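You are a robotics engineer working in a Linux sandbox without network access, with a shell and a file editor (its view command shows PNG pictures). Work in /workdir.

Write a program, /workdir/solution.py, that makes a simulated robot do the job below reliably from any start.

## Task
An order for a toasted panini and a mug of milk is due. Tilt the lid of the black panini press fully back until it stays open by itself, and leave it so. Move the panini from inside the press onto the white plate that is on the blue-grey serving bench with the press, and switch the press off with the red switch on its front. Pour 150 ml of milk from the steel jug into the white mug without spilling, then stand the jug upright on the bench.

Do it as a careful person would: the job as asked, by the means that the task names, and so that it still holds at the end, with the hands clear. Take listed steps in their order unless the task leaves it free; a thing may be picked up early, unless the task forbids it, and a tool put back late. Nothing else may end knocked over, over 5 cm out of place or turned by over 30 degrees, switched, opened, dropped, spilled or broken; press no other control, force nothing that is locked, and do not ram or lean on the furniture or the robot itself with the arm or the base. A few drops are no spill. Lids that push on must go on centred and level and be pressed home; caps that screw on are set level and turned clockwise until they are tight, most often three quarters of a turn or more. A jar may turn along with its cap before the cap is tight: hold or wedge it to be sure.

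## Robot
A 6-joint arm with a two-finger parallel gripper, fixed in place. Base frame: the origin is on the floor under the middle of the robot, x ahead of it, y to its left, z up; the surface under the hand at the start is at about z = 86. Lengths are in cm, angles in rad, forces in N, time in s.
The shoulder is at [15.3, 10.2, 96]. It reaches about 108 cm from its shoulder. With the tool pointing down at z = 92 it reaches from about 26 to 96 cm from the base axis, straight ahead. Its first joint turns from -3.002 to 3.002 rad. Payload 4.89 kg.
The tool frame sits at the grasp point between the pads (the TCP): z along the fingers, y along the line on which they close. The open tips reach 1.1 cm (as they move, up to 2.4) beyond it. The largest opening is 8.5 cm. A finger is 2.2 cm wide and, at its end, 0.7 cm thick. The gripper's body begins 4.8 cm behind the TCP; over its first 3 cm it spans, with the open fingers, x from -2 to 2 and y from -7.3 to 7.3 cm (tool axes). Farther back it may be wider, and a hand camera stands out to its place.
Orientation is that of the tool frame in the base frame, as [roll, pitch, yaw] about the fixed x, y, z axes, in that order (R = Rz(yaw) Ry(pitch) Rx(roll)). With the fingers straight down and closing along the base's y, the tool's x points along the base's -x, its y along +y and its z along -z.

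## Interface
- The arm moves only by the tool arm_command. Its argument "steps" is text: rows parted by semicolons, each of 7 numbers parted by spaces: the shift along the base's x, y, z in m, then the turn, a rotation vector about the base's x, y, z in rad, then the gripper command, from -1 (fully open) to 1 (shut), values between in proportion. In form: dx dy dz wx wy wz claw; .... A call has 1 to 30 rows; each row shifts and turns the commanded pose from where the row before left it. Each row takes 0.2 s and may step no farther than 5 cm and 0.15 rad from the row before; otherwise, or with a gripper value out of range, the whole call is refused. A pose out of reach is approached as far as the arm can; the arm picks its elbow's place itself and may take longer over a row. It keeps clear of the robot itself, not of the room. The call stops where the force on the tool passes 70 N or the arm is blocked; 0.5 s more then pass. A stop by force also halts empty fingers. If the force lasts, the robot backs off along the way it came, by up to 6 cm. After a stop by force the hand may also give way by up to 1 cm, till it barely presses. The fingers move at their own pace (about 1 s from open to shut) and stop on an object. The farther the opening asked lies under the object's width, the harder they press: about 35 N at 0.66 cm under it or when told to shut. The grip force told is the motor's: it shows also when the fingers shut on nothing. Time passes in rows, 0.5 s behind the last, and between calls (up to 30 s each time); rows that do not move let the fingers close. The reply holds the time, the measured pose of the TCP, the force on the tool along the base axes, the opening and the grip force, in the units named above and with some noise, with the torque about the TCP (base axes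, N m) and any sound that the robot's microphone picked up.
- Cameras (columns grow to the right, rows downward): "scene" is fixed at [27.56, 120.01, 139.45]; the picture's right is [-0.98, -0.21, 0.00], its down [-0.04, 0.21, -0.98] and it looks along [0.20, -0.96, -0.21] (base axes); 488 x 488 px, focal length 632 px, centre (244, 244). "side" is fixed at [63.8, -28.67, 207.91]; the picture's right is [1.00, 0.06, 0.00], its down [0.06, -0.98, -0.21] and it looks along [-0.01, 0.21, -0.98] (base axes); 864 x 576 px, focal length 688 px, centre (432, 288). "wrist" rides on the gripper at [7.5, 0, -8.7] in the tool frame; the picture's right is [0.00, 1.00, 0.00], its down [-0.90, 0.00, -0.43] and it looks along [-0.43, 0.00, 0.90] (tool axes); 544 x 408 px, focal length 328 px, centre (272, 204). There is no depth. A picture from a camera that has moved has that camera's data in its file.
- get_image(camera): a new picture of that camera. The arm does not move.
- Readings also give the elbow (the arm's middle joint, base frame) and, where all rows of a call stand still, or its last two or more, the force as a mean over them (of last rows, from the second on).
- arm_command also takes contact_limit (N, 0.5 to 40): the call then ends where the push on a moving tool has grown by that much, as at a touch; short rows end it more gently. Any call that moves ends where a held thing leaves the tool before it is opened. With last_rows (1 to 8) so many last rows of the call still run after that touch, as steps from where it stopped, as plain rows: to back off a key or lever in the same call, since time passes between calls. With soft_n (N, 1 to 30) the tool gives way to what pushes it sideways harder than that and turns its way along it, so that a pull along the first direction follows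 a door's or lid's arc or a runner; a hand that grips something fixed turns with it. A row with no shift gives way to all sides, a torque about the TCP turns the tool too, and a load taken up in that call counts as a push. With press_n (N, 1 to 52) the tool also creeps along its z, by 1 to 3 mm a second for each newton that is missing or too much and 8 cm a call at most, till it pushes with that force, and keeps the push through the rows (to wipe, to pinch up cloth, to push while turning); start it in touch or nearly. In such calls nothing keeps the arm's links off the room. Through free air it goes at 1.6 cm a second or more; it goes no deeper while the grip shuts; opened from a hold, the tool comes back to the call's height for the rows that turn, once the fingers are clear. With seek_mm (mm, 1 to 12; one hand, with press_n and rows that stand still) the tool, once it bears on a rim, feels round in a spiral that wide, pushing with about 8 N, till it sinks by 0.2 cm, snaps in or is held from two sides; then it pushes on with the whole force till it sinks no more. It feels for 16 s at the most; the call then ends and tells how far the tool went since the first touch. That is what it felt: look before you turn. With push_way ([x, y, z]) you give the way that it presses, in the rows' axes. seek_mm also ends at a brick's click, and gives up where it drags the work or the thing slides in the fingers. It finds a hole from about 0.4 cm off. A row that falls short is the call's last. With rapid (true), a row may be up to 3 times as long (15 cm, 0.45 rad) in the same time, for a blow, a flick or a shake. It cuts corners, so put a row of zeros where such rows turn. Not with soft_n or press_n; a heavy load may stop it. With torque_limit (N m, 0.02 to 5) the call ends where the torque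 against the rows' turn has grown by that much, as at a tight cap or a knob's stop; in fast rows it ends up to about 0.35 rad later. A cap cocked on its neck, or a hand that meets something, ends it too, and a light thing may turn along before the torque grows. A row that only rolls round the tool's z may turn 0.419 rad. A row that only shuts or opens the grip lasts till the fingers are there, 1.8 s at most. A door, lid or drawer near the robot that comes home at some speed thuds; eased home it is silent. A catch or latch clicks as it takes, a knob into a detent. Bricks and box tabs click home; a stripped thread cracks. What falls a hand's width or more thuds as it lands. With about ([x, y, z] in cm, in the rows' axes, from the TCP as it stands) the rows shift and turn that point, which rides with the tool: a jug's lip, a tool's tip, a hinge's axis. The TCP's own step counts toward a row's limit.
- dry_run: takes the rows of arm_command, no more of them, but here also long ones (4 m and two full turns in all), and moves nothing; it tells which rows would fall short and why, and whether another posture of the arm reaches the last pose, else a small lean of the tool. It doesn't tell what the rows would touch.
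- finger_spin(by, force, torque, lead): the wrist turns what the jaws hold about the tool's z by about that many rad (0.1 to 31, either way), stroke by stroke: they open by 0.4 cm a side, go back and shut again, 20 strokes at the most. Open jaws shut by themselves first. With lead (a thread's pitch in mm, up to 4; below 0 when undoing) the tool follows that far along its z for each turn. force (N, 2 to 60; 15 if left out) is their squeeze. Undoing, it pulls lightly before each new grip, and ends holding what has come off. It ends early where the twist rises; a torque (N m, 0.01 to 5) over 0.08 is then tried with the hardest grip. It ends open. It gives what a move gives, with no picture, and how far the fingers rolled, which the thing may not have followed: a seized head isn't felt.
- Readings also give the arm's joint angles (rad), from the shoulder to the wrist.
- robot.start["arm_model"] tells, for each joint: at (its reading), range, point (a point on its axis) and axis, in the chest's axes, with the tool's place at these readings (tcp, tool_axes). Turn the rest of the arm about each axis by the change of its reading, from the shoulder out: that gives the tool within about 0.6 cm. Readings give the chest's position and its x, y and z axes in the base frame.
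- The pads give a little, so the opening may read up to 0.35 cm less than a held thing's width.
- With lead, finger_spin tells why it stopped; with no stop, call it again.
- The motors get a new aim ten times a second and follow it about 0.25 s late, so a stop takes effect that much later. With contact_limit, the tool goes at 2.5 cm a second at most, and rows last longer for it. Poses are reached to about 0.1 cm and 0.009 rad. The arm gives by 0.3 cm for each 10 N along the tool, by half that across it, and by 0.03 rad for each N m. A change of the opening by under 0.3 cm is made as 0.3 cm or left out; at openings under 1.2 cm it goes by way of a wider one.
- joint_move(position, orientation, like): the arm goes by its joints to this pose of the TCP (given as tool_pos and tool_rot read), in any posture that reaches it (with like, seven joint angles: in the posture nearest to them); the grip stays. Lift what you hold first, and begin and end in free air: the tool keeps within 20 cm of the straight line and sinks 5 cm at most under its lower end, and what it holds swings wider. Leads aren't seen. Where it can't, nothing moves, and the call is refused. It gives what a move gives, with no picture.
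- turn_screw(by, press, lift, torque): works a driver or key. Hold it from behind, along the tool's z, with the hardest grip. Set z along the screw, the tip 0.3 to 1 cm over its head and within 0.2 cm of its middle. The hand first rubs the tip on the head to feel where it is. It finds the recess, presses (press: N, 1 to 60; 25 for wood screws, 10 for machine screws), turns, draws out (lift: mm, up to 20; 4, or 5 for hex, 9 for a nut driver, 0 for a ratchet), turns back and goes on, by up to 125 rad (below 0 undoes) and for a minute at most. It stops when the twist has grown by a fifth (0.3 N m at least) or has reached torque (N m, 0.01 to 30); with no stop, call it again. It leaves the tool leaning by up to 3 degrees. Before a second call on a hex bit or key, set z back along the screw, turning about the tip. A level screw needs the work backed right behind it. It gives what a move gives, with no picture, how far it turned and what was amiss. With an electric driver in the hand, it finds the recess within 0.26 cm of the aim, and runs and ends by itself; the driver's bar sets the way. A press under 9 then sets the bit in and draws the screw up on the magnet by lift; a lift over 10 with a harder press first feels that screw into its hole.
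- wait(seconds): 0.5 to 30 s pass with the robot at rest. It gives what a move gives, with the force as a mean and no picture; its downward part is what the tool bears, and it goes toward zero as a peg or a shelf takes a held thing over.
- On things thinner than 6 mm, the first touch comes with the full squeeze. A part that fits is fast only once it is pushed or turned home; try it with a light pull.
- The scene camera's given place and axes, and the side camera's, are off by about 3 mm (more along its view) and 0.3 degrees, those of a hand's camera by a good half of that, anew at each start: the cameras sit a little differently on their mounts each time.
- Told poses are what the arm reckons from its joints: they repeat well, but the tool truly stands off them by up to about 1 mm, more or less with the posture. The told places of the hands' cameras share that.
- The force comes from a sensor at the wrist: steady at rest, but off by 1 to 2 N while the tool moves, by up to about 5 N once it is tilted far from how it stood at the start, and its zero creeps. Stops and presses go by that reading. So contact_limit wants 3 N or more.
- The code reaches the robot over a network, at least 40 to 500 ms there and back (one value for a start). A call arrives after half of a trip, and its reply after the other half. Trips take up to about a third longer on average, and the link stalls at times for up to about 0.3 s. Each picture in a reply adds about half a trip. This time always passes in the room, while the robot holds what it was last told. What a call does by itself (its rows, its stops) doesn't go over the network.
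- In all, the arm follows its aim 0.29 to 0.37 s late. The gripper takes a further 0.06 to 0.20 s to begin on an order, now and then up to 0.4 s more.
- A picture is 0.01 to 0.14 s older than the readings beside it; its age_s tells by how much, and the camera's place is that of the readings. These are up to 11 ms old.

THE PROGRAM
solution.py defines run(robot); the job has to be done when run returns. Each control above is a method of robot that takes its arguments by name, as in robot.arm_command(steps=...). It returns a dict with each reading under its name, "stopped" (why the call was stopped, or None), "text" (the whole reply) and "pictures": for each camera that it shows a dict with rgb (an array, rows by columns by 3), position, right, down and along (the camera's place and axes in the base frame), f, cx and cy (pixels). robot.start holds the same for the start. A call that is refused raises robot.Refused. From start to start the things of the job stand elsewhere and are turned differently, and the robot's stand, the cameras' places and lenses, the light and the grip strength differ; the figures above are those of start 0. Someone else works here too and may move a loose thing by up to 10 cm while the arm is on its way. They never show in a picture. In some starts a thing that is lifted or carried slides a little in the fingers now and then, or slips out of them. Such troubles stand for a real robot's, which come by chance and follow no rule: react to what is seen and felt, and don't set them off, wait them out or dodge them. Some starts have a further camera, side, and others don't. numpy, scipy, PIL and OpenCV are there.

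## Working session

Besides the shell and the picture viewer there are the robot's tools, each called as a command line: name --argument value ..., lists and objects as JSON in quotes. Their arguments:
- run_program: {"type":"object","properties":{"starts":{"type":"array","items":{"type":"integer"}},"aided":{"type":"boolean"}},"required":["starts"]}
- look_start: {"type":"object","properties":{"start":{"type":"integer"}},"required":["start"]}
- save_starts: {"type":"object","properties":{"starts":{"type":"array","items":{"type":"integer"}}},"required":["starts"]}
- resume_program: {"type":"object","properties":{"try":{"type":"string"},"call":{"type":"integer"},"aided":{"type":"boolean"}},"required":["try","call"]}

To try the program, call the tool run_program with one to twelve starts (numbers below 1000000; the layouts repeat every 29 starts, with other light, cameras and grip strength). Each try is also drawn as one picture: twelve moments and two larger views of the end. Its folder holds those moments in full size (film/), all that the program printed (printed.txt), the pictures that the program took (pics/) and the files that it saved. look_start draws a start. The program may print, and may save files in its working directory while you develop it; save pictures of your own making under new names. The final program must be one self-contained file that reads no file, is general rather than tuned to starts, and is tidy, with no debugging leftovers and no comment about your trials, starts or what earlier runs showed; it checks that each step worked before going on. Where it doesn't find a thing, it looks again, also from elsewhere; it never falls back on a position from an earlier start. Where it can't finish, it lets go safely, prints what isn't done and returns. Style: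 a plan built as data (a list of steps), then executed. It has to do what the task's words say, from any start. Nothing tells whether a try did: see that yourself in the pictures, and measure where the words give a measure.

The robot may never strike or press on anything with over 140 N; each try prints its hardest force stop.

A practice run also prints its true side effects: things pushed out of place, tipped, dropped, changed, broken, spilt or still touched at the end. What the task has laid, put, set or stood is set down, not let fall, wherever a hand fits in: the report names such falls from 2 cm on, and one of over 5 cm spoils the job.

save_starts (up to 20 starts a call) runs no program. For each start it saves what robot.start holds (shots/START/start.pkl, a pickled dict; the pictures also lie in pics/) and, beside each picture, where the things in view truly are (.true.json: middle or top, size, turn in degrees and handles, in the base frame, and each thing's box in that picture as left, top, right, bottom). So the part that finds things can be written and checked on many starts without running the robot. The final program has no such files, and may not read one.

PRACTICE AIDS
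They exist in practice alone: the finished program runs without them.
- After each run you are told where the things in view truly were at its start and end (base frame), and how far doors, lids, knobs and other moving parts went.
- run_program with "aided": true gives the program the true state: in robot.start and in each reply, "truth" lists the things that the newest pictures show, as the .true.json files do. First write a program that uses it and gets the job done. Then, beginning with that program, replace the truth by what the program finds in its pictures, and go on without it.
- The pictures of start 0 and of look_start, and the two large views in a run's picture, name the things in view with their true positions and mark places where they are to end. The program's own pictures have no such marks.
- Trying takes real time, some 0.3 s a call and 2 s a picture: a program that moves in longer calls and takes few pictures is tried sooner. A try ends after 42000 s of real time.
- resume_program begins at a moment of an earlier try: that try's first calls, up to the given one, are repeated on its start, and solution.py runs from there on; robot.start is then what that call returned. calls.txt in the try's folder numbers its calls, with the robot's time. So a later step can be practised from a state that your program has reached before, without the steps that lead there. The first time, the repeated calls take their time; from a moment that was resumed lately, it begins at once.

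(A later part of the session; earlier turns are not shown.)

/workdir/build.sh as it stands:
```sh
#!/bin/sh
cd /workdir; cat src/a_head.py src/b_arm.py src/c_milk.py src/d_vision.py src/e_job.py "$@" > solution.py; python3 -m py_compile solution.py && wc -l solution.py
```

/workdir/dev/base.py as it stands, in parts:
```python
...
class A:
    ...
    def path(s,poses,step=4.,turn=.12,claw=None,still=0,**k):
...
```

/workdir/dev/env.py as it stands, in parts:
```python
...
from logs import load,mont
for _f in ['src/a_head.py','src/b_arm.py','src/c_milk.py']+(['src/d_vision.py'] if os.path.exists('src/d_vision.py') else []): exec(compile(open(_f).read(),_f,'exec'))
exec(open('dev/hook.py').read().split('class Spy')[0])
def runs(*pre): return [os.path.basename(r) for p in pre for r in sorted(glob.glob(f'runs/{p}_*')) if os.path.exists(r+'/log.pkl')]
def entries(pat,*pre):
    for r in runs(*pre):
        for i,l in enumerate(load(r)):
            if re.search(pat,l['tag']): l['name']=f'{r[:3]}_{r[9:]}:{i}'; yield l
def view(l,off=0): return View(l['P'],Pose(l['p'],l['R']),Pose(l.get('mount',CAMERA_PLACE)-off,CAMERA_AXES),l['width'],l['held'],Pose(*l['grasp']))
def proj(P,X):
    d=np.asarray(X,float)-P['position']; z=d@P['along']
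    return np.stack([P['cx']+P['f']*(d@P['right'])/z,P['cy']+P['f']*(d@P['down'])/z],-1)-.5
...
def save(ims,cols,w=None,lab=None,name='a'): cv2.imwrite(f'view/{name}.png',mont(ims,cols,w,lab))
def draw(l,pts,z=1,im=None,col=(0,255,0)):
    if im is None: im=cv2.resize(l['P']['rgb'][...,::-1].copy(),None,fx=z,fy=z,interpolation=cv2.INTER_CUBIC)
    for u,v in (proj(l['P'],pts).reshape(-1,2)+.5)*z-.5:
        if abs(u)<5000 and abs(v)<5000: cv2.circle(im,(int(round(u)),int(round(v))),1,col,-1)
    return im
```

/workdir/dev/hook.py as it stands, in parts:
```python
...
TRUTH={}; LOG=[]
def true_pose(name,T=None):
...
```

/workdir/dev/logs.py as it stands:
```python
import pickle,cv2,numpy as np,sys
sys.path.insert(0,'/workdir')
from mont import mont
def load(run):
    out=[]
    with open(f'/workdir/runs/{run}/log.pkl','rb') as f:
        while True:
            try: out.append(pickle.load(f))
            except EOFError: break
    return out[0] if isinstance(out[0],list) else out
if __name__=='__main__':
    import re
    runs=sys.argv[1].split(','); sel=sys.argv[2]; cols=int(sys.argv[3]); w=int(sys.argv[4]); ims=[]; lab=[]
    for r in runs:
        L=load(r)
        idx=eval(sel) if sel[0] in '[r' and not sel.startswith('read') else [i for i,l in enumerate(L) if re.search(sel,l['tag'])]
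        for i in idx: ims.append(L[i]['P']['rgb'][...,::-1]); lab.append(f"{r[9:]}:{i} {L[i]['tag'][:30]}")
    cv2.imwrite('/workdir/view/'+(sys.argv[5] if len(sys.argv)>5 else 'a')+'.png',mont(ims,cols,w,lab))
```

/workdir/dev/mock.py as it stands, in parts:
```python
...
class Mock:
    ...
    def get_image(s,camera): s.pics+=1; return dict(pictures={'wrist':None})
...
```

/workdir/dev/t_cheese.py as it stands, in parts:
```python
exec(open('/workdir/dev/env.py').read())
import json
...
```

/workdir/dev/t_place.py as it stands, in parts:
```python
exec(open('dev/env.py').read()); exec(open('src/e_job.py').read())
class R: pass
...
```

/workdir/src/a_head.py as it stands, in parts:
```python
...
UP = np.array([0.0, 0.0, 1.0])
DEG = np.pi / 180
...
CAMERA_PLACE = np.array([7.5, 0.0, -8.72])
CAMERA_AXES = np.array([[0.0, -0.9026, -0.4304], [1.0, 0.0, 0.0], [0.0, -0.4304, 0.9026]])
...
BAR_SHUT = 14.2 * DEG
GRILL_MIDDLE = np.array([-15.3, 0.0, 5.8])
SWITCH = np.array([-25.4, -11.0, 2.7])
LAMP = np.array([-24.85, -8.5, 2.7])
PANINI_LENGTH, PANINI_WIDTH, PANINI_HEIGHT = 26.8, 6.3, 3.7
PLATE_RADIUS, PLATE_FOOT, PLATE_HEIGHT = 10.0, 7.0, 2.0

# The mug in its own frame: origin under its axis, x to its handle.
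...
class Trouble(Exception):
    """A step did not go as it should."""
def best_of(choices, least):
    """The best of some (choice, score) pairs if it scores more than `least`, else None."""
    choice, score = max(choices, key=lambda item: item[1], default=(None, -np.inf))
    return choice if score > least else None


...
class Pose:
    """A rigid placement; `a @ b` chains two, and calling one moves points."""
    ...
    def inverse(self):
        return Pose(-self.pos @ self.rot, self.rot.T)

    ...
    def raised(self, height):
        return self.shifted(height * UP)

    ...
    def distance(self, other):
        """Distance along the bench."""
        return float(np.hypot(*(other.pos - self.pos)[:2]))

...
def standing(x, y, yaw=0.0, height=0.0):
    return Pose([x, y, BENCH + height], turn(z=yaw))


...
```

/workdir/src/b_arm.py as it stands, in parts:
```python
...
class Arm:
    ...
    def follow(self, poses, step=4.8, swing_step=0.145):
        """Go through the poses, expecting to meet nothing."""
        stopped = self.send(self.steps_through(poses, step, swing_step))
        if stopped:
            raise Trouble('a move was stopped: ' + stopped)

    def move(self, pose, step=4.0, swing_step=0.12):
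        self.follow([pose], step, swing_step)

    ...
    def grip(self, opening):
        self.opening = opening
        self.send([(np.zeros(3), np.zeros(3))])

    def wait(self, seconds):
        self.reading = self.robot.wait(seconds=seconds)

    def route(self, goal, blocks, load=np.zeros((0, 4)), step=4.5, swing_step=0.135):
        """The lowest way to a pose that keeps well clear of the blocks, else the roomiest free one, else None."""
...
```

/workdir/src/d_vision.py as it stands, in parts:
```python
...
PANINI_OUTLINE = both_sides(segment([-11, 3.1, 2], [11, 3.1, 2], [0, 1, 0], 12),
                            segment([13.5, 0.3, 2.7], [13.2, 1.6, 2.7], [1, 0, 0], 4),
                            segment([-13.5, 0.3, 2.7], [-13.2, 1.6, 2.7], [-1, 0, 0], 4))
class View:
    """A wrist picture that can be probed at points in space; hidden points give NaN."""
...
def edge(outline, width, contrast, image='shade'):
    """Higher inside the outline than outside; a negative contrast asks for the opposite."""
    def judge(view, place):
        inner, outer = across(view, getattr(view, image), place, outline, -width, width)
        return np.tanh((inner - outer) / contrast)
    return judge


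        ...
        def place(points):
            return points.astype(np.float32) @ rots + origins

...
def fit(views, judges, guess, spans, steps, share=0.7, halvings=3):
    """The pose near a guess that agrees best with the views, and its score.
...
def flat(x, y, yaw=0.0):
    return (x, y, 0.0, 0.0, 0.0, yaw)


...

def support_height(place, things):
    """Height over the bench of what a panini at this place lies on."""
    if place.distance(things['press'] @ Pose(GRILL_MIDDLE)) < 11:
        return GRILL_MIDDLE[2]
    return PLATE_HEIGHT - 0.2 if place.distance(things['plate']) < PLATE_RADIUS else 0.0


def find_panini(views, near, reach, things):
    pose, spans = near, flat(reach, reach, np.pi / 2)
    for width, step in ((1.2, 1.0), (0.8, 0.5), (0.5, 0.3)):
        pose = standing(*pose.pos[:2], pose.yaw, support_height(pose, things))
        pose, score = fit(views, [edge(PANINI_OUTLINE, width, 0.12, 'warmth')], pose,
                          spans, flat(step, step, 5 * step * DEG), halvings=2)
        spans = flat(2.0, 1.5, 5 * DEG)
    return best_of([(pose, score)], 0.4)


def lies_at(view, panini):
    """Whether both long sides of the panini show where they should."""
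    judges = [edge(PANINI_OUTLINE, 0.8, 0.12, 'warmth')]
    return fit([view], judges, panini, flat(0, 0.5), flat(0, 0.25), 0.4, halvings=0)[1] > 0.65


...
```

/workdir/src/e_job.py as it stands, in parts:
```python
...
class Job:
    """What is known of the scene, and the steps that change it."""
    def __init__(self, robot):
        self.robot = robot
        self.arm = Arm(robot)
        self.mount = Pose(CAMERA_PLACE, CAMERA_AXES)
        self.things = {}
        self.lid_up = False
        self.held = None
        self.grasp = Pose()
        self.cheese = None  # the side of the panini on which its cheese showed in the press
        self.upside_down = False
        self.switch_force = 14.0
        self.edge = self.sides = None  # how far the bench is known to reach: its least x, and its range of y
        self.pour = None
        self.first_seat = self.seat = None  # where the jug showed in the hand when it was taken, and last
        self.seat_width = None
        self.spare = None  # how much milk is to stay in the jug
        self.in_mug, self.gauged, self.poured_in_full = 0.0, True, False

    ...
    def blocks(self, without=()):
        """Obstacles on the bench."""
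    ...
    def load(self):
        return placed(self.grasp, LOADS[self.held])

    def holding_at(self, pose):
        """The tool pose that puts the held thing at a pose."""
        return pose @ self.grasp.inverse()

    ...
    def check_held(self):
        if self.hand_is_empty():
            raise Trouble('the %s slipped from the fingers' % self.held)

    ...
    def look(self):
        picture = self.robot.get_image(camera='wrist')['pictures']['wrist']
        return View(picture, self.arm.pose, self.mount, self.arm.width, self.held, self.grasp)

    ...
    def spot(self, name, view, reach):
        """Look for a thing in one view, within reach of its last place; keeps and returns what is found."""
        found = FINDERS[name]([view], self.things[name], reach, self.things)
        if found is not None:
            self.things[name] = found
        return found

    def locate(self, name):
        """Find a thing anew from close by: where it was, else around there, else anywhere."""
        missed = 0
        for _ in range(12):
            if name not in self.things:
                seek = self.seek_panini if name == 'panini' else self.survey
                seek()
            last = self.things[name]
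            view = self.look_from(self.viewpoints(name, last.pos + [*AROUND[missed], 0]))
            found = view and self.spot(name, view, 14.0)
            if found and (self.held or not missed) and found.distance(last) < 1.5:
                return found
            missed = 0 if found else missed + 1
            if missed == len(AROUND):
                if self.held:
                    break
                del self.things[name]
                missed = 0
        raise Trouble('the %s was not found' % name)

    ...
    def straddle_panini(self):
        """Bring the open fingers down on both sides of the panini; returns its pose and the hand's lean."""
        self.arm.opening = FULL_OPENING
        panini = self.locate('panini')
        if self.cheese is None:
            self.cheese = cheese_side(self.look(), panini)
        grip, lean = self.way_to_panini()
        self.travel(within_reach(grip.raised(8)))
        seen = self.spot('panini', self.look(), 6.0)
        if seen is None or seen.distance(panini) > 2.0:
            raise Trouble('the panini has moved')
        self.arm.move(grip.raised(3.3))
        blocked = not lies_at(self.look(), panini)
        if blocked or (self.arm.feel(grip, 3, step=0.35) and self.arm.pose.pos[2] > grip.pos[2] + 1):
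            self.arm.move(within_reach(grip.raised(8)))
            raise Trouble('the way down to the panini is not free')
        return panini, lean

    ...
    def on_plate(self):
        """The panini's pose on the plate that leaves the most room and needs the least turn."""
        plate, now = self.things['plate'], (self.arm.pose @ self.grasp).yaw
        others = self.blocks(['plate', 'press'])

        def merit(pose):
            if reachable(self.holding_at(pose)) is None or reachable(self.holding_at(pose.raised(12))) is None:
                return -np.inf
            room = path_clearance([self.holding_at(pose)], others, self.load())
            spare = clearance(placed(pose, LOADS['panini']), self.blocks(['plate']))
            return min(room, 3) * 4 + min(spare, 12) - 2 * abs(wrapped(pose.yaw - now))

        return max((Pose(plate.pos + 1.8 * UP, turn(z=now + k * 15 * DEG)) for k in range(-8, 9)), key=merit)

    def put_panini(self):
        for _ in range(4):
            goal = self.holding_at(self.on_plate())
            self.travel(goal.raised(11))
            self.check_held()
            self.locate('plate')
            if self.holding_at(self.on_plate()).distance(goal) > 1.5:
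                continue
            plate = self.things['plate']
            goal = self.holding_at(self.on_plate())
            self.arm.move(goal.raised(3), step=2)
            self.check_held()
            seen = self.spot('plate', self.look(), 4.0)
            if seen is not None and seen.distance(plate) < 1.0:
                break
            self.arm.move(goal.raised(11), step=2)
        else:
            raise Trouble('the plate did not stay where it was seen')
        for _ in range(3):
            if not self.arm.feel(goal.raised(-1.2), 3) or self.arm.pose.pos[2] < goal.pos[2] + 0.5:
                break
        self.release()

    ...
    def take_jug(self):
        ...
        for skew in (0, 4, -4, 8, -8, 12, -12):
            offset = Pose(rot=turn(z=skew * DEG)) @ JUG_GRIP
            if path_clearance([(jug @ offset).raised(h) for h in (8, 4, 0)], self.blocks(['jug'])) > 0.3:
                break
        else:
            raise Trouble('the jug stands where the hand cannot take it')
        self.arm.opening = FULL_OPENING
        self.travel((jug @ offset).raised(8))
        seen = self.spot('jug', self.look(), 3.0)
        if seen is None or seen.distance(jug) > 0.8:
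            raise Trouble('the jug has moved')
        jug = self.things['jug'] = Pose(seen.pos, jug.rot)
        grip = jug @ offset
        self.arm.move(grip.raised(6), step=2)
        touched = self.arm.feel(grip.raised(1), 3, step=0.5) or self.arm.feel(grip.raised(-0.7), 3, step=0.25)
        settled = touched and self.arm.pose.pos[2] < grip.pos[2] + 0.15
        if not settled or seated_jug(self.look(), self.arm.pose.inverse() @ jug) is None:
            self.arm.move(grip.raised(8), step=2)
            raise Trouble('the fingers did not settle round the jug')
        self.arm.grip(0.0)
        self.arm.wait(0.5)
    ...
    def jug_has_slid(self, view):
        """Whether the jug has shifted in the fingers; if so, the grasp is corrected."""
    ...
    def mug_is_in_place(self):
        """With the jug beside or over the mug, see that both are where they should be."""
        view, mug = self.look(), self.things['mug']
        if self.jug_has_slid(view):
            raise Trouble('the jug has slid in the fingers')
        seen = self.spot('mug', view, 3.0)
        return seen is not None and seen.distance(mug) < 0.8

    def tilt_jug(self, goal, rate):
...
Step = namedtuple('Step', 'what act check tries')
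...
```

```bash
cd /workdir && cat > dev/pic.py <<'EOF'
exec(open('/workdir/dev/env.py').read())
exec(open('src/e_job.py').read())
import json
from PIL import Image
def picture(f):
    j=json.load(open(f)); P={k:(np.array(v) if isinstance(v,list) else v) for k,v in j.items()}
    P['rgb']=np.array(Image.open(f.replace('.json','.png')).convert('RGB')); return P
def as_view(P,width=8.5):
    cam=Pose(P['position'],np.column_stack([P['right'],P['down'],P['along']])); m=Pose(CAMERA_PLACE,CAMERA_AXES)
    return View(P,cam@m.inverse(),m,width,None,Pose())
EOF
cat > dev/t_178.py <<'EOF'
exec(open('/workdir/dev/pic.py').read())
things=dict(press=standing(108.3,-12),plate=standing(40.6,-35))
fs=sorted(glob.glob('runs/050_start178/pics/*_wrist.json'))
ims=[];labs=[]
for f in fs[15:31]:
    P=picture(f); v=as_view(P); out=[]
    for h in (0,1.8,5.8):
        pose,spans=standing(87,-20,np.pi/2,h),flat(14,14,np.pi/2)
        for width, step in ((1.2, 1.0), (0.8, 0.5), (0.5, 0.3)):
            pose, score = fit([v], [edge(PANINI_OUTLINE, width, 0.12, 'warmth')], pose, spans, flat(step, step, 5 * step * DEG), halvings=2)
            spans = flat(2.0, 1.5, 5 * DEG)
        out.append('%s %d s%.2f sup%.1f'%(pose.pos[:2].round(1),pose.yaw/DEG,score,support_height(pose,things)))
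    r=find_panini([v],standing(87,-20,np.pi/2),14,things)
    print(f[-14:-11],P['position'].round(0),' | '.join(out),'=>',r and r.pos.round(1))
    ims.append(draw({'P':P},standing(86.9,-21.2,95*DEG,5.8)(PANINI_OUTLINE[0]))); labs.append(f[-14:-11])
save(ims[:8],4,400,labs[:8])
EOF
python3 dev/t_178.py
```

```text
048 [ 93. -20. 106.] [93.5 -6.3] 111 s0.30 sup5.8 | [ 96.8 -10.9] 126 s0.30 sup5.8 | [92.6 -5.3] 91 s0.63 sup5.8 => [92.6 -5.3 91.8]
068 [ 41. -35. 126.] [ 76.6 -23.3] 0 s0.29 sup0.0 | [ 75.5 -23.3] 1 s0.28 sup0.0 | [ 73.1 -24.9] 0 s0.26 sup0.0 => None
071 [ 81. -21. 115.] [ 89.6 -24.5] 87 s0.42 sup0.0 | [ 87.4 -23.5] 96 s0.57 sup0.0 | [ 86.7 -20.8] 94 s0.69 sup5.8 => [ 87.4 -24.2  86. ]
074 [ 88. -30. 115.] [ 87.6 -22.1] 94 s0.41 sup0.0 | [ 86.9 -18.4] 95 s0.43 sup5.8 | [ 86.6 -21.5] 96 s0.80 sup0.0 => [ 86.6 -21.5  91.8]
076 [ 92. -30. 115.] [ 86.6 -21.9] 95 s0.54 sup0.0 | [ 86.7 -21.7] 95 s0.54 sup0.0 | [ 86.  -30.6] 82 s0.40 sup0.0 => None
078 [ 87. -28. 115.] [84.5 -8.1] 90 s0.41 sup5.8 | [ 85.2 -16.8] 94 s0.38 sup5.8 | [ 86.6 -21.1] 96 s0.83 sup0.0 => [ 87.9 -23.   86. ]
081 [ 85.  -4. 121.] [ 85.9 -21.6] 94 s0.55 sup0.0 | [ 86.2 -21.4] 94 s0.55 sup0.0 | [ 86.8 -20.8] 95 s0.80 sup5.8 => [ 86.8 -20.8  91.8]
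083 [ 85. -16. 115.] [ 86.5 -26.9] 96 s0.41 sup0.0 | [ 85.9 -20.5] 96 s0.36 sup0.0 | [ 86.9 -21. ] 96 s0.85 sup5.8 => [ 86.9 -21.   91.8]
086 [ 90. -28. 115.] [ 86.4 -15.8] 96 s0.42 sup5.8 | [ 86.7 -19. ] 95 s0.44 sup5.8 | [ 86.7 -21.5] 94 s0.68 sup0.0 => [ 87.1 -22.9  86. ]
088 [ 85.  -7. 115.] [ 88.  -21.2] 96 s0.55 sup5.8 | [ 86.  -21.4] 93 s0.56 sup0.0 | [ 86.9 -20.8] 96 s0.78 sup5.8 => [ 86.9 -20.8  91.8]
091 [ 87. -27. 121.] [ 85.  -17.2] 94 s0.47 sup5.8 | [ 86.9 -18.8] 94 s0.46 sup5.8 | [ 86.6 -21. ] 96 s0.80 sup0.0 => [ 86.6 -21.   91.8]
094 [ 91. -27. 121.] [ 86.2 -16.8] 96 s0.51 sup5.8 | [ 86.6 -18.7] 95 s0.52 sup5.8 | [ 86.7 -21.3] 94 s0.76 sup0.0 => [ 86.7 -21.3  91.8]
096 [ 87. -18. 121.] [ 85.1 -19.2] 94 s0.55 sup5.8 | [ 85.4 -19.6] 94 s0.56 sup5.8 | [ 86.6 -20.9] 96 s0.79 sup5.8 => [ 86.6 -20.9  91.8]
098 [ 87. -27. 121.] [ 84.9 -17.1] 94 s0.46 sup5.8 | [ 86.9 -18.7] 94 s0.43 sup5.8 | [ 86.6 -21.3] 95 s0.70 sup0.0 => None
101 [ 41. -35. 126.] [ 76.5 -22.8] 1 s0.29 sup0.0 | [ 75.5 -23.4] 1 s0.28 sup0.0 | [ 73.1 -24.9] 0 s0.27 sup0.0 => None
103 [ 87. -27. 121.] [ 84.9 -17.2] 94 s0.46 sup5.8 | [ 86.9 -18.8] 94 s0.46 sup5.8 | [ 86.6 -21.2] 95 s0.76 sup0.0 => [ 86.6 -21.2  91.8]
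```

View /workdir/view/a.png

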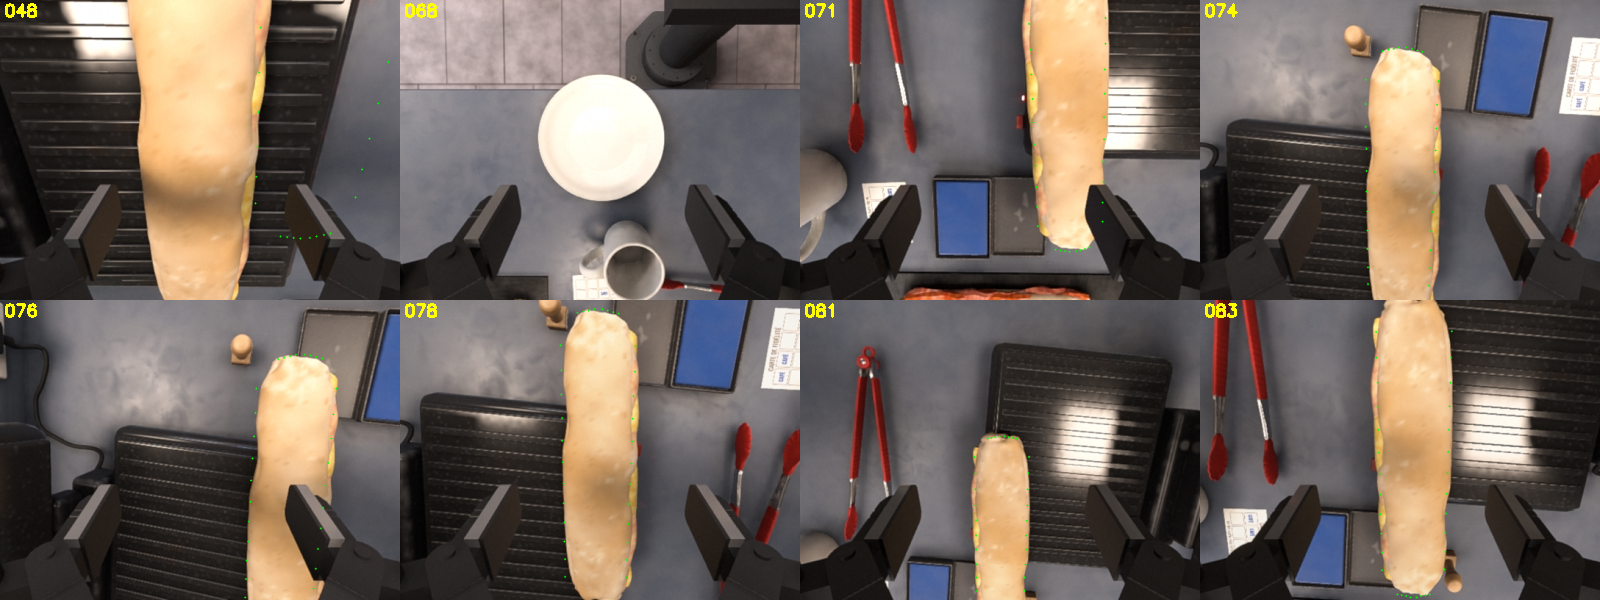

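```bash
cd /workdir && cp src/d_vision.py dev/d_vision_v3.py && python3 - <<'EOF'
p='src/d_vision.py'
s=open(p).read()
a=s.index("def support_height(")
b=s.index("def lies_at(")
s=s[:a]+'''def support_height(place, things):
    """Height over the bench of what a panini at this place lies on."""
    if np.all(np.abs(things['press'].inverse()(place.pos) - GRILL_MIDDLE)[:2] < GRILL_HALVES):
        return GRILL_MIDDLE[2]
    return PLATE_WELL if place.distance(things['plate']) < PLATE_RADIUS else 0.0


def find_panini(views, near, reach, things):
    fits = []
    for height in (0.0, PLATE_WELL, GRILL_MIDDLE[2]):
        pose, spans = standing(*near.pos[:2], near.yaw, height), flat(reach, reach, np.pi / 2)
        for width, step in ((1.2, 1.0), (0.8, 0.5), (0.5, 0.3)):
            pose, score = fit(views, [edge(PANINI_OUTLINE, width, 0.12, 'warmth')], pose,
                              spans, flat(step, step, 5 * step * DEG), halvings=2)
            spans = flat(2.0, 1.5, 5 * DEG)
        # It may have come to rest on something else, but that has to show clearly in its size.
        fits.append((pose, score - 0.15 * (height != support_height(pose, things))))
    return best_of(fits, 0.4)


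'''+s[b:]
open(p,'w').write(s)
p='src/a_head.py'
s=open(p).read()
s=s.replace("GRILL_MIDDLE = np.array([-15.3, 0.0, 5.8])\n","GRILL_MIDDLE, GRILL_HALVES = np.array([-15.3, 0.0, 5.8]), (9.3, 14.0)\n")
s=s.replace("PLATE_RADIUS, PLATE_FOOT, PLATE_HEIGHT = 10.0, 7.0, 2.0\n","PLATE_RADIUS, PLATE_FOOT, PLATE_HEIGHT, PLATE_WELL = 10.0, 7.0, 2.0, 1.8\n")
open(p,'w').write(s)
p='src/e_job.py'
s=open(p).read()
s=s.replace("Pose(plate.pos + 1.8 * UP, turn","Pose(plate.pos + PLATE_WELL * UP, turn")
open(p,'w').write(s)
EOF
cat > dev/t_pan.py <<'EOF'
exec(open('/workdir/dev/pic.py').read())
new=find_panini
src=open('dev/d_vision_v3.py').read(); g=dict(globals()); exec(src[src.index('def support_height('):src.index('def lies_at(')],g); old=g['find_panini']
import multiprocessing as mp
pre=sorted({os.path.basename(r)[:3] for r in glob.glob('runs/0*') if os.path.exists(r+'/log.pkl')})
def work(r):
    out=[]
    for i,l in enumerate(load(r)):
        if not re.search('locate:panini|seek_panini|^take_panini|^straddle',l['tag']) or l['held'] or 'things' not in l or 'panini' not in l['things']: continue
        th={k:Pose(*v) for k,v in l['things'].items()}
        if 'press' not in th or 'plate' not in th or l['p'][2]-th['panini'].pos[2]<9: continue
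        v=view(l); t0=time.time(); n=new([v],th['panini'],14.,th); dt=time.time()-t0; o=old([v],th['panini'],14.,th)
        T=true_pose('panini',l['truth'])
        out.append((f'{r}:{i}',l['tag'][:22],o and np.r_[o.pos,o.yaw/DEG],n and np.r_[n.pos,n.yaw/DEG],T and np.r_[T.pos,T.yaw/DEG],dt))
    return out
R=[r for r in runs(*pre) if int(r[:3])>=20]
with mp.Pool(os.cpu_count()) as p: res=sum(p.map(work,R),[])
print(len(res),'views; time',np.mean([r[-1] for r in res]))
same=0
for name,tag,o,n,T,dt in res:
    if (o is None and n is None) or (o is not None and n is not None and np.linalg.norm((o-n)[:3])<0.5): same+=1; continue
    print(name,tag,*[None if x is None else x.round(1) for x in (o,n,T)])
print('same',same)
EOF
nproc; OMP_NUM_THREADS=1 timeout 560 python3 dev/t_pan.py
```

```text
2
338 views; time 0.4534690281343178
same 338
```

```bash
cd /workdir && python3 dev/t_178.py | sed 's/\].*=>/] =>/' && python3 - <<'EOF'
exec(open('/workdir/dev/pic.py').read())
P=picture('runs/050_start178/pics/081_wrist.json')
press=standing(108.3,-12)
c=GRILL_MIDDLE+np.array([[a*GRILL_HALVES[0],b*GRILL_HALVES[1],0] for a,b in ((1,1),(1,-1),(-1,-1),(-1,1),(1,1))])
pts=np.vstack([np.linspace(a,b,40) for a,b in zip(c,c[1:])])
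ims=[draw({'P':picture('runs/050_start178/pics/%03d_wrist.json'%n)},press(pts)) for n in (81,91)]
save(ims,2,544)
EOF
cat > dev/r178.py <<'EOF'

def setup(job):
    job.lid_up=True; job.cheese=0; job.things.update(press=standing(108.3,-12),plate=standing(40.6,-35),mug=standing(58.1,-30.6,-80*DEG),jug=standing(55,15.5,67*DEG),panini=standing(85,-19,90*DEG,0))
PLAN=[Step('setup',setup,None,1),PLAN[3]]
EOF
./build.sh dev/hook.py dev/r178.py
```

```text
048 [ 93. -20. 106.] => [92.6 -5.3 91.8]
068 [ 41. -35. 126.] => None
071 [ 81. -21. 115.] => [ 86.7 -20.8  91.8]
074 [ 88. -30. 115.] => [ 86.6 -21.5  91.8]
076 [ 92. -30. 115.] => None
078 [ 87. -28. 115.] => [ 86.6 -21.1  91.8]
081 [ 85.  -4. 121.] => [ 86.8 -20.8  91.8]
083 [ 85. -16. 115.] => [ 86.9 -21.   91.8]
086 [ 90. -28. 115.] => [ 86.7 -21.5  91.8]
088 [ 85.  -7. 115.] => [ 86.9 -20.8  91.8]
091 [ 87. -27. 121.] => [ 86.6 -21.   91.8]
094 [ 91. -27. 121.] => [ 86.7 -21.3  91.8]
096 [ 87. -18. 121.] => [ 86.6 -20.9  91.8]
098 [ 87. -27. 121.] => [ 86.6 -21.3  91.8]
101 [ 41. -35. 126.] => None
103 [ 87. -27. 121.] => [ 86.6 -21.2  91.8]
1632 solution.py
```

View /workdir/view/a.png

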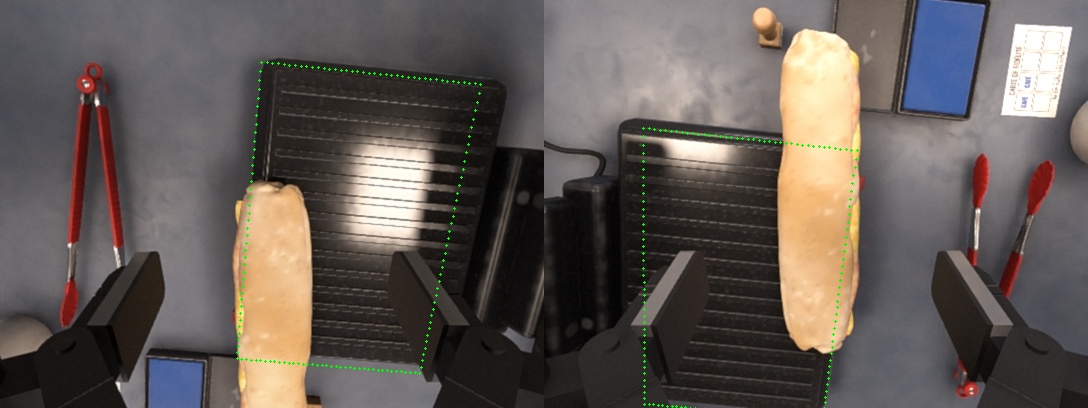

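resume_program --try "050_start178" --call 51 --aided true

```text
start 178: the program ran to its end; ended at 268 s after 73 calls; force stops 0; side effects: none; picture: runs/051_start178/film.png
truly, at the start (base frame, cm): panini press lid middle [95.4, -12.0, 97.9], turned to 11.5 degrees (shut 0.0, open 100.0); cheese panini middle [93.0, -12.0, 93.6], turned 0.0 degrees; side plate middle [40.6, -35.0, 87.0], turned 91.0 degrees; panini press switch middle [82.9, -23.0, 88.7], turned to 7.0 degrees (shut -7.0, open 7.0); steel milk jug middle [54.3, 13.8, 91.5], turned -113.0 degrees; mug middle [58.4, -32.5, 90.7], turned -80.0 degrees; serving bench top [75.0, -63.3, 86.0], turned -90.0 degrees
truly, at the end (base frame, cm): panini press lid middle [112.8, -12.0, 106.1], turned to 100.0 degrees (shut 0.0, open 100.0); cheese panini middle [86.9, -21.2, 93.7], turned 5.0 degrees; side plate middle [40.6, -35.0, 87.0], turned 91.0 degrees; panini press switch middle [82.9, -23.0, 88.7], turned to 7.0 degrees (shut -7.0, open 7.0); steel milk jug middle [54.3, 13.8, 91.5], turned -113.0 degrees; mug middle [58.4, -32.5, 90.7], turned -80.0 degrees; serving bench top [75.0, -63.3, 86.0], turned -90.0 degrees; tongs middle [69.0, -13.6, 87.5], turned -90.0 degrees
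truly, parts that move: panini press lid turns from 0 (shut) to 100 (open) degrees: 11.5 at the start, 11.5 to 100 on the way, 100 at the end; panini press switch turns from -7 (shut) to 7 (open) degrees: 7 at the start, 7 to 7 on the way, 7 at the end; spray bottle trigger turns from 0 (shut) to 20 (open) degrees: -0 at the start, -0 to -0 on the way, -0 at the end
move the panini onto the plate: the panini has moved | move the panini onto the plate: the panini has moved | move the panini onto the plate: the panini has moved | move the panini onto the plate: the panini has moved | move the panini onto the plate: the panini has moved | move the panini onto the plate: the panini has moved | move the panini onto the plate: the panini has moved | move the panini onto the plate: the panini has moved | move the panini onto the plate: the panini has moved | NOT DONE: move the panini onto the plate | DONE 1
```

```bash
cd /workdir && cat > dev/t_178b.py <<'EOF'
exec(open('/workdir/dev/pic.py').read())
ims=[];labs=[]
for l in list(entries('panini','051'))[:8]:
    th={k:Pose(*v) for k,v in l['things'].items()}; v=view(l); near=th['panini']; out=[]
    reach=6 if l['tag'].startswith('straddle') else 14
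    for h in (0,1.8,5.8):
        pose,spans=standing(*near.pos[:2],near.yaw,h),flat(reach,reach,np.pi/2); tr=[]
        for width, step in ((1.2, 1.0), (0.8, 0.5), (0.5, 0.3)):
            pose, score = fit([v], [edge(PANINI_OUTLINE, width, 0.12, 'warmth')], pose, spans, flat(step, step, 5 * step * DEG), halvings=2)
            spans = flat(2.0, 1.5, 5 * DEG); tr.append('%.2f'%score)
        out.append('%s %d s%s'%(pose.pos[:2].round(1),pose.yaw/DEG,','.join(tr)))
    print(l['name'],l['tag'][:18],l['p'].round(1),near.pos.round(1),' | '.join(out))
    im=draw(l,standing(86.9,-21.2,95*DEG,5.8)(PANINI_OUTLINE[0])); ims.append(draw(l,pose(PANINI_OUTLINE[0]),im=im,col=(0,0,255))); labs.append(l['name']+l['tag'][:10])
save(ims,4,400,labs)
EOF
python3 dev/t_178b.py
```

```text
051_178:0 locate:plate<serve [ 44.1 -35.  115.1] [ 85. -19.  86.] [ 76.6 -23.2] -179 s0.29,0.29,0.29 | [ 75.6 -23.6] 1 s0.28,0.28,0.28 | [ 73.1 -25. ] 179 s0.25,0.26,0.26
051_178:1 locate:panini<stra [ 85.  -18.3 104.7] [ 85. -19.  86.] [ 88.2 -19.7] 96 s0.57,0.50,0.42 | [ 87.8 -20.3] 95 s0.72,0.49,0.44 | [ 87.  -21.3] 95 s0.89,0.90,0.82
051_178:2 locate:panini<stra [ 87.1 -22.  110.5] [ 87.  -21.3  91.8] [ 86.3 -22.8] 102 s0.60,0.48,0.36 | [ 87.  -18.9] 94 s0.77,0.61,0.47 | [ 86.6 -21.3] 95 s0.87,0.88,0.82
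051_178:3 straddle_panini<ta [ 86.6 -21.4 102.1] [ 86.6 -21.3  91.8] [ 87.3 -25.7] 106 s0.54,0.39,0.30 | [ 87.6 -19.1] 95 s0.58,0.44,0.36 | [ 87.  -23.3] 94 s0.83,0.81,0.76
051_178:4 locate:plate<serve [ 44.1 -34.7 115. ] [ 87.  -23.3  91.8] [ 76.6 -23.7] 177 s0.31,0.29,0.28 | [ 75.5 -23.6] 0 s0.31,0.28,0.28 | [ 73.1 -24.1] -175 s0.25,0.26,0.26
051_178:5 locate:panini<stra [ 87.1 -24.2 110.5] [ 87.  -23.3  91.8] [ 85.7 -22.8] 99 s0.59,0.47,0.36 | [ 86.9 -18.4] 94 s0.75,0.61,0.47 | [ 86.6 -21.3] 96 s0.87,0.87,0.81
051_178:6 locate:panini<stra [ 86.7 -22.1 110.6] [ 86.6 -21.3  91.8] [ 85.2 -17.2] 94 s0.68,0.49,0.46 | [ 87.  -18.8] 94 s0.76,0.61,0.47 | [ 86.7 -21.2] 96 s0.87,0.88,0.82
051_178:7 straddle_panini<ta [ 86.7 -21.2 102.1] [ 86.7 -21.2  91.8] [ 83.9 -16.8] 123 s0.49,0.40,0.29 | [ 85.8 -21.2] 95 s0.59,0.42,0.40 | [ 87.1 -23.3] 93 s0.83,0.79,0.74
```

View /workdir/view/a.png

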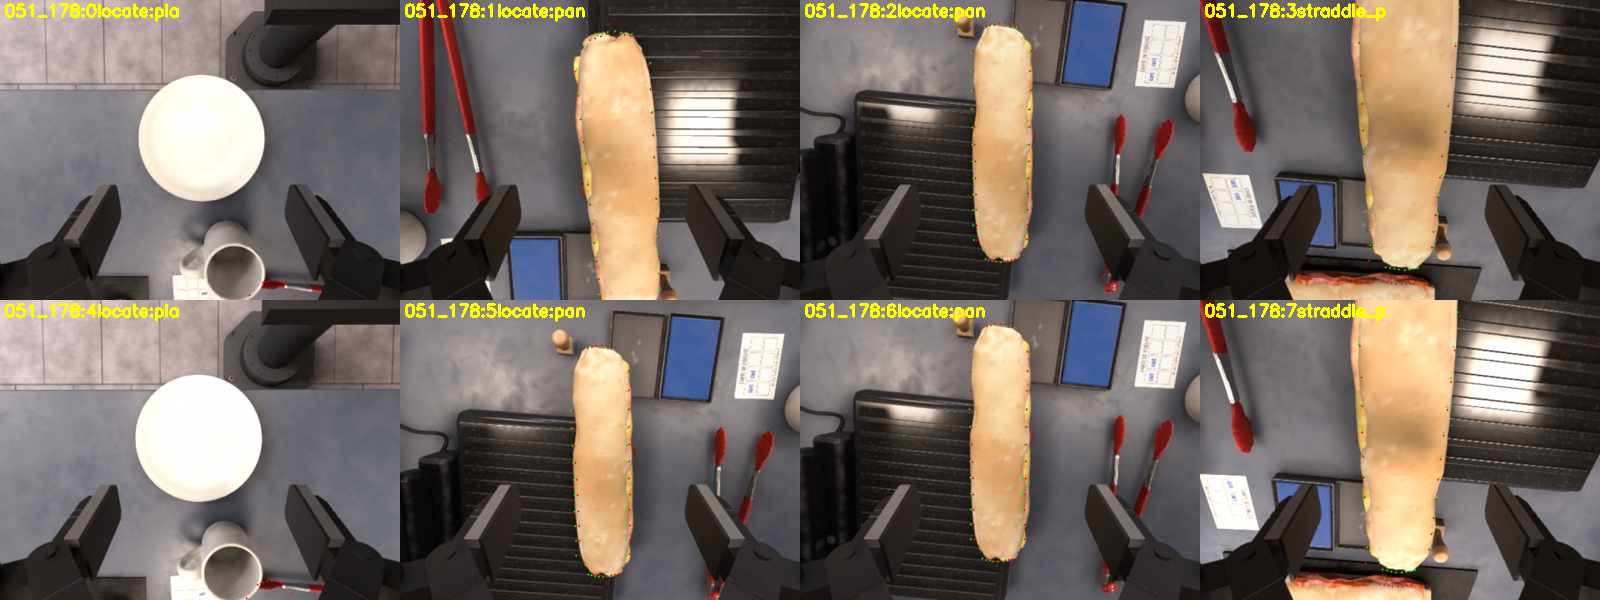

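```bash
cd /workdir && python3 - <<'EOF'
p='src/e_job.py'
s=open(p).read()
def rep(a,b):
    global s
    assert s.count(a)==1,a
    s=s.replace(a,b)
rep("""        self.grasp = Pose()
        self.cheese""","""        self.grasp = Pose()
        self.alarms = []  # the places at which a close look did not bear out that a thing was there
        self.cheese""")
rep('''    def locate(self, name):
''','''    def heeds_alarm(self, place):
        """Whether to doubt that a thing is at a place; not after it was twice found there in spite of the doubt."""
        self.alarms.append(place)
        return sum(place.distance(other) < 0.6 for other in self.alarms) <= 2

    def has_moved(self, name, view, reach, slack):
        """Whether a close look shows that a thing is no longer where it was located."""
        known = self.things[name]
        seen = self.spot(name, view, reach)
        if seen is not None and seen.distance(known) < slack:
            return False
        if self.heeds_alarm(known):
            return True
        self.things[name] = known
        return False

    def locate(self, name):
''')
rep("""        seen = self.spot('panini', self.look(), 6.0)
        if seen is None or seen.distance(panini) > 2.0:
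            raise""","""        if self.has_moved('panini', self.look(), 6.0, 2.0):
            raise""")
rep("blocked = not lies_at(self.look(), panini)","blocked = not lies_at(self.look(), panini) and self.heeds_alarm(panini)")
rep("""            plate = self.things['plate']
            goal = self.holding_at(self.on_plate())
            self.arm.move(goal.raised(3), step=2)
            self.check_held()
            seen = self.spot('plate', self.look(), 4.0)
            if seen is not None and seen.distance(plate) < 1.0:
                break
""","""            goal = self.holding_at(self.on_plate())
            self.arm.move(goal.raised(3), step=2)
            self.check_held()
            if not self.has_moved('plate', self.look(), 4.0, 1.0):
                break
""")
rep("""        seen = self.spot('jug', self.look(), 3.0)
        if seen is None or seen.distance(jug) > 0.8:
            raise Trouble('the jug has moved')
        jug = self.things['jug'] = Pose(seen.pos, jug.rot)
""","""        if self.has_moved('jug', self.look(), 3.0, 0.8):
            raise Trouble('the jug has moved')
        jug = self.things['jug'] = Pose(self.things['jug'].pos, jug.rot)
""")
rep("""        view, mug = self.look(), self.things['mug']
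        if self.jug_has_slid(view):
            raise Trouble('the jug has slid in the fingers')
        seen = self.spot('mug', view, 3.0)
        return seen is not None and seen.distance(mug) < 0.8
""","""        view = self.look()
        if self.jug_has_slid(view):
            raise Trouble('the jug has slid in the fingers')
        return not self.has_moved('mug', view, 3.0, 0.8)
""")
open(p,'w').write(s)
EOF
./build.sh dev/hook.py dev/r178.py
```

```text
1644 solution.py
```

resume_program --try "050_start178" --call 51 --aided true

```text
start 178: the program ran to its end; ended at 206 s after 52 calls; force stops 0; side effects: none; picture: runs/052_start178/film.png
truly, at the start (base frame, cm): panini press lid middle [95.4, -12.0, 97.9], turned to 11.5 degrees (shut 0.0, open 100.0); cheese panini middle [93.0, -12.0, 93.6], turned 0.0 degrees; side plate middle [40.6, -35.0, 87.0], turned 91.0 degrees; panini press switch middle [82.9, -23.0, 88.7], turned to 7.0 degrees (shut -7.0, open 7.0); steel milk jug middle [54.3, 13.8, 91.5], turned -113.0 degrees; mug middle [58.4, -32.5, 90.7], turned -80.0 degrees; serving bench top [75.0, -63.3, 86.0], turned -90.0 degrees
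truly, at the end (base frame, cm): panini press lid middle [112.8, -12.0, 106.1], turned to 100.0 degrees (shut 0.0, open 100.0); cheese panini middle [40.7, -34.9, 89.7], turned 6.0 degrees; side plate middle [40.6, -35.0, 87.0], turned 91.0 degrees; panini press switch middle [82.9, -23.0, 88.7], turned to 7.0 degrees (shut -7.0, open 7.0); steel milk jug middle [54.3, 13.8, 91.5], turned -113.0 degrees; mug middle [58.4, -32.5, 90.7], turned -80.0 degrees; serving bench top [75.0, -63.3, 86.0], turned -90.0 degrees; loyalty card middle [66.5, -35.5, 86.0], turned -87.0 degrees; tongs middle [69.0, -13.6, 87.5], turned -90.0 degrees; ink pad middle [80.0, -35.5, 86.8], turned -90.0 degrees; pancake middle [70.5, -60.5, 87.0]
truly, parts that move: panini press lid turns from 0 (shut) to 100 (open) degrees: 11.5 at the start, 11.5 to 100 on the way, 100 at the end; panini press switch turns from -7 (shut) to 7 (open) degrees: 7 at the start, 7 to 7 on the way, 7 at the end
move the panini onto the plate: the panini has moved | move the panini onto the plate: the panini has moved | lies 0.84 |  squeeze_gently 181.3 (6.21, 7.5) | The mug holds about 0 ml. | DONE 2
```

```bash
cd /workdir && cat > dev/drop.py <<'EOF'

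_tv=Job.travel
def travel(self,goal):
    if self.held=='panini' and not hasattr(self,'dropped'):
        self.dropped=True
        share=(abs(self.things['plate'].pos[0]*7.3+self.things['jug'].pos[1]*3.1)%1)*0.85+0.1
        way=self.arm.route(goal,self.blocks(),self.load(),2.5,0.09)
        self.arm.follow(way[:max(1,int(share*len(way)))])
        o=self.arm.opening; self.arm.grip(7.6); self.arm.wait(0.5); self.arm.grip(o)
        self.robot.get_image(camera='scene'); self.robot.get_image(camera='wrist'); t=TRUTH['cheese panini']
        print('DROP %.2f at'%share,self.arm.pose.pos.round(0),'->',t['centre'],t['yaw'],t.get('tilt'))
        raise Trouble('dropped')
    _tv(self,goal)
Job.travel=travel
lies_at=_la
PLAN=PLAN[:4]
EOF
./build.sh dev/hook.py dev/drop.py
```

```text
1656 solution.py
```

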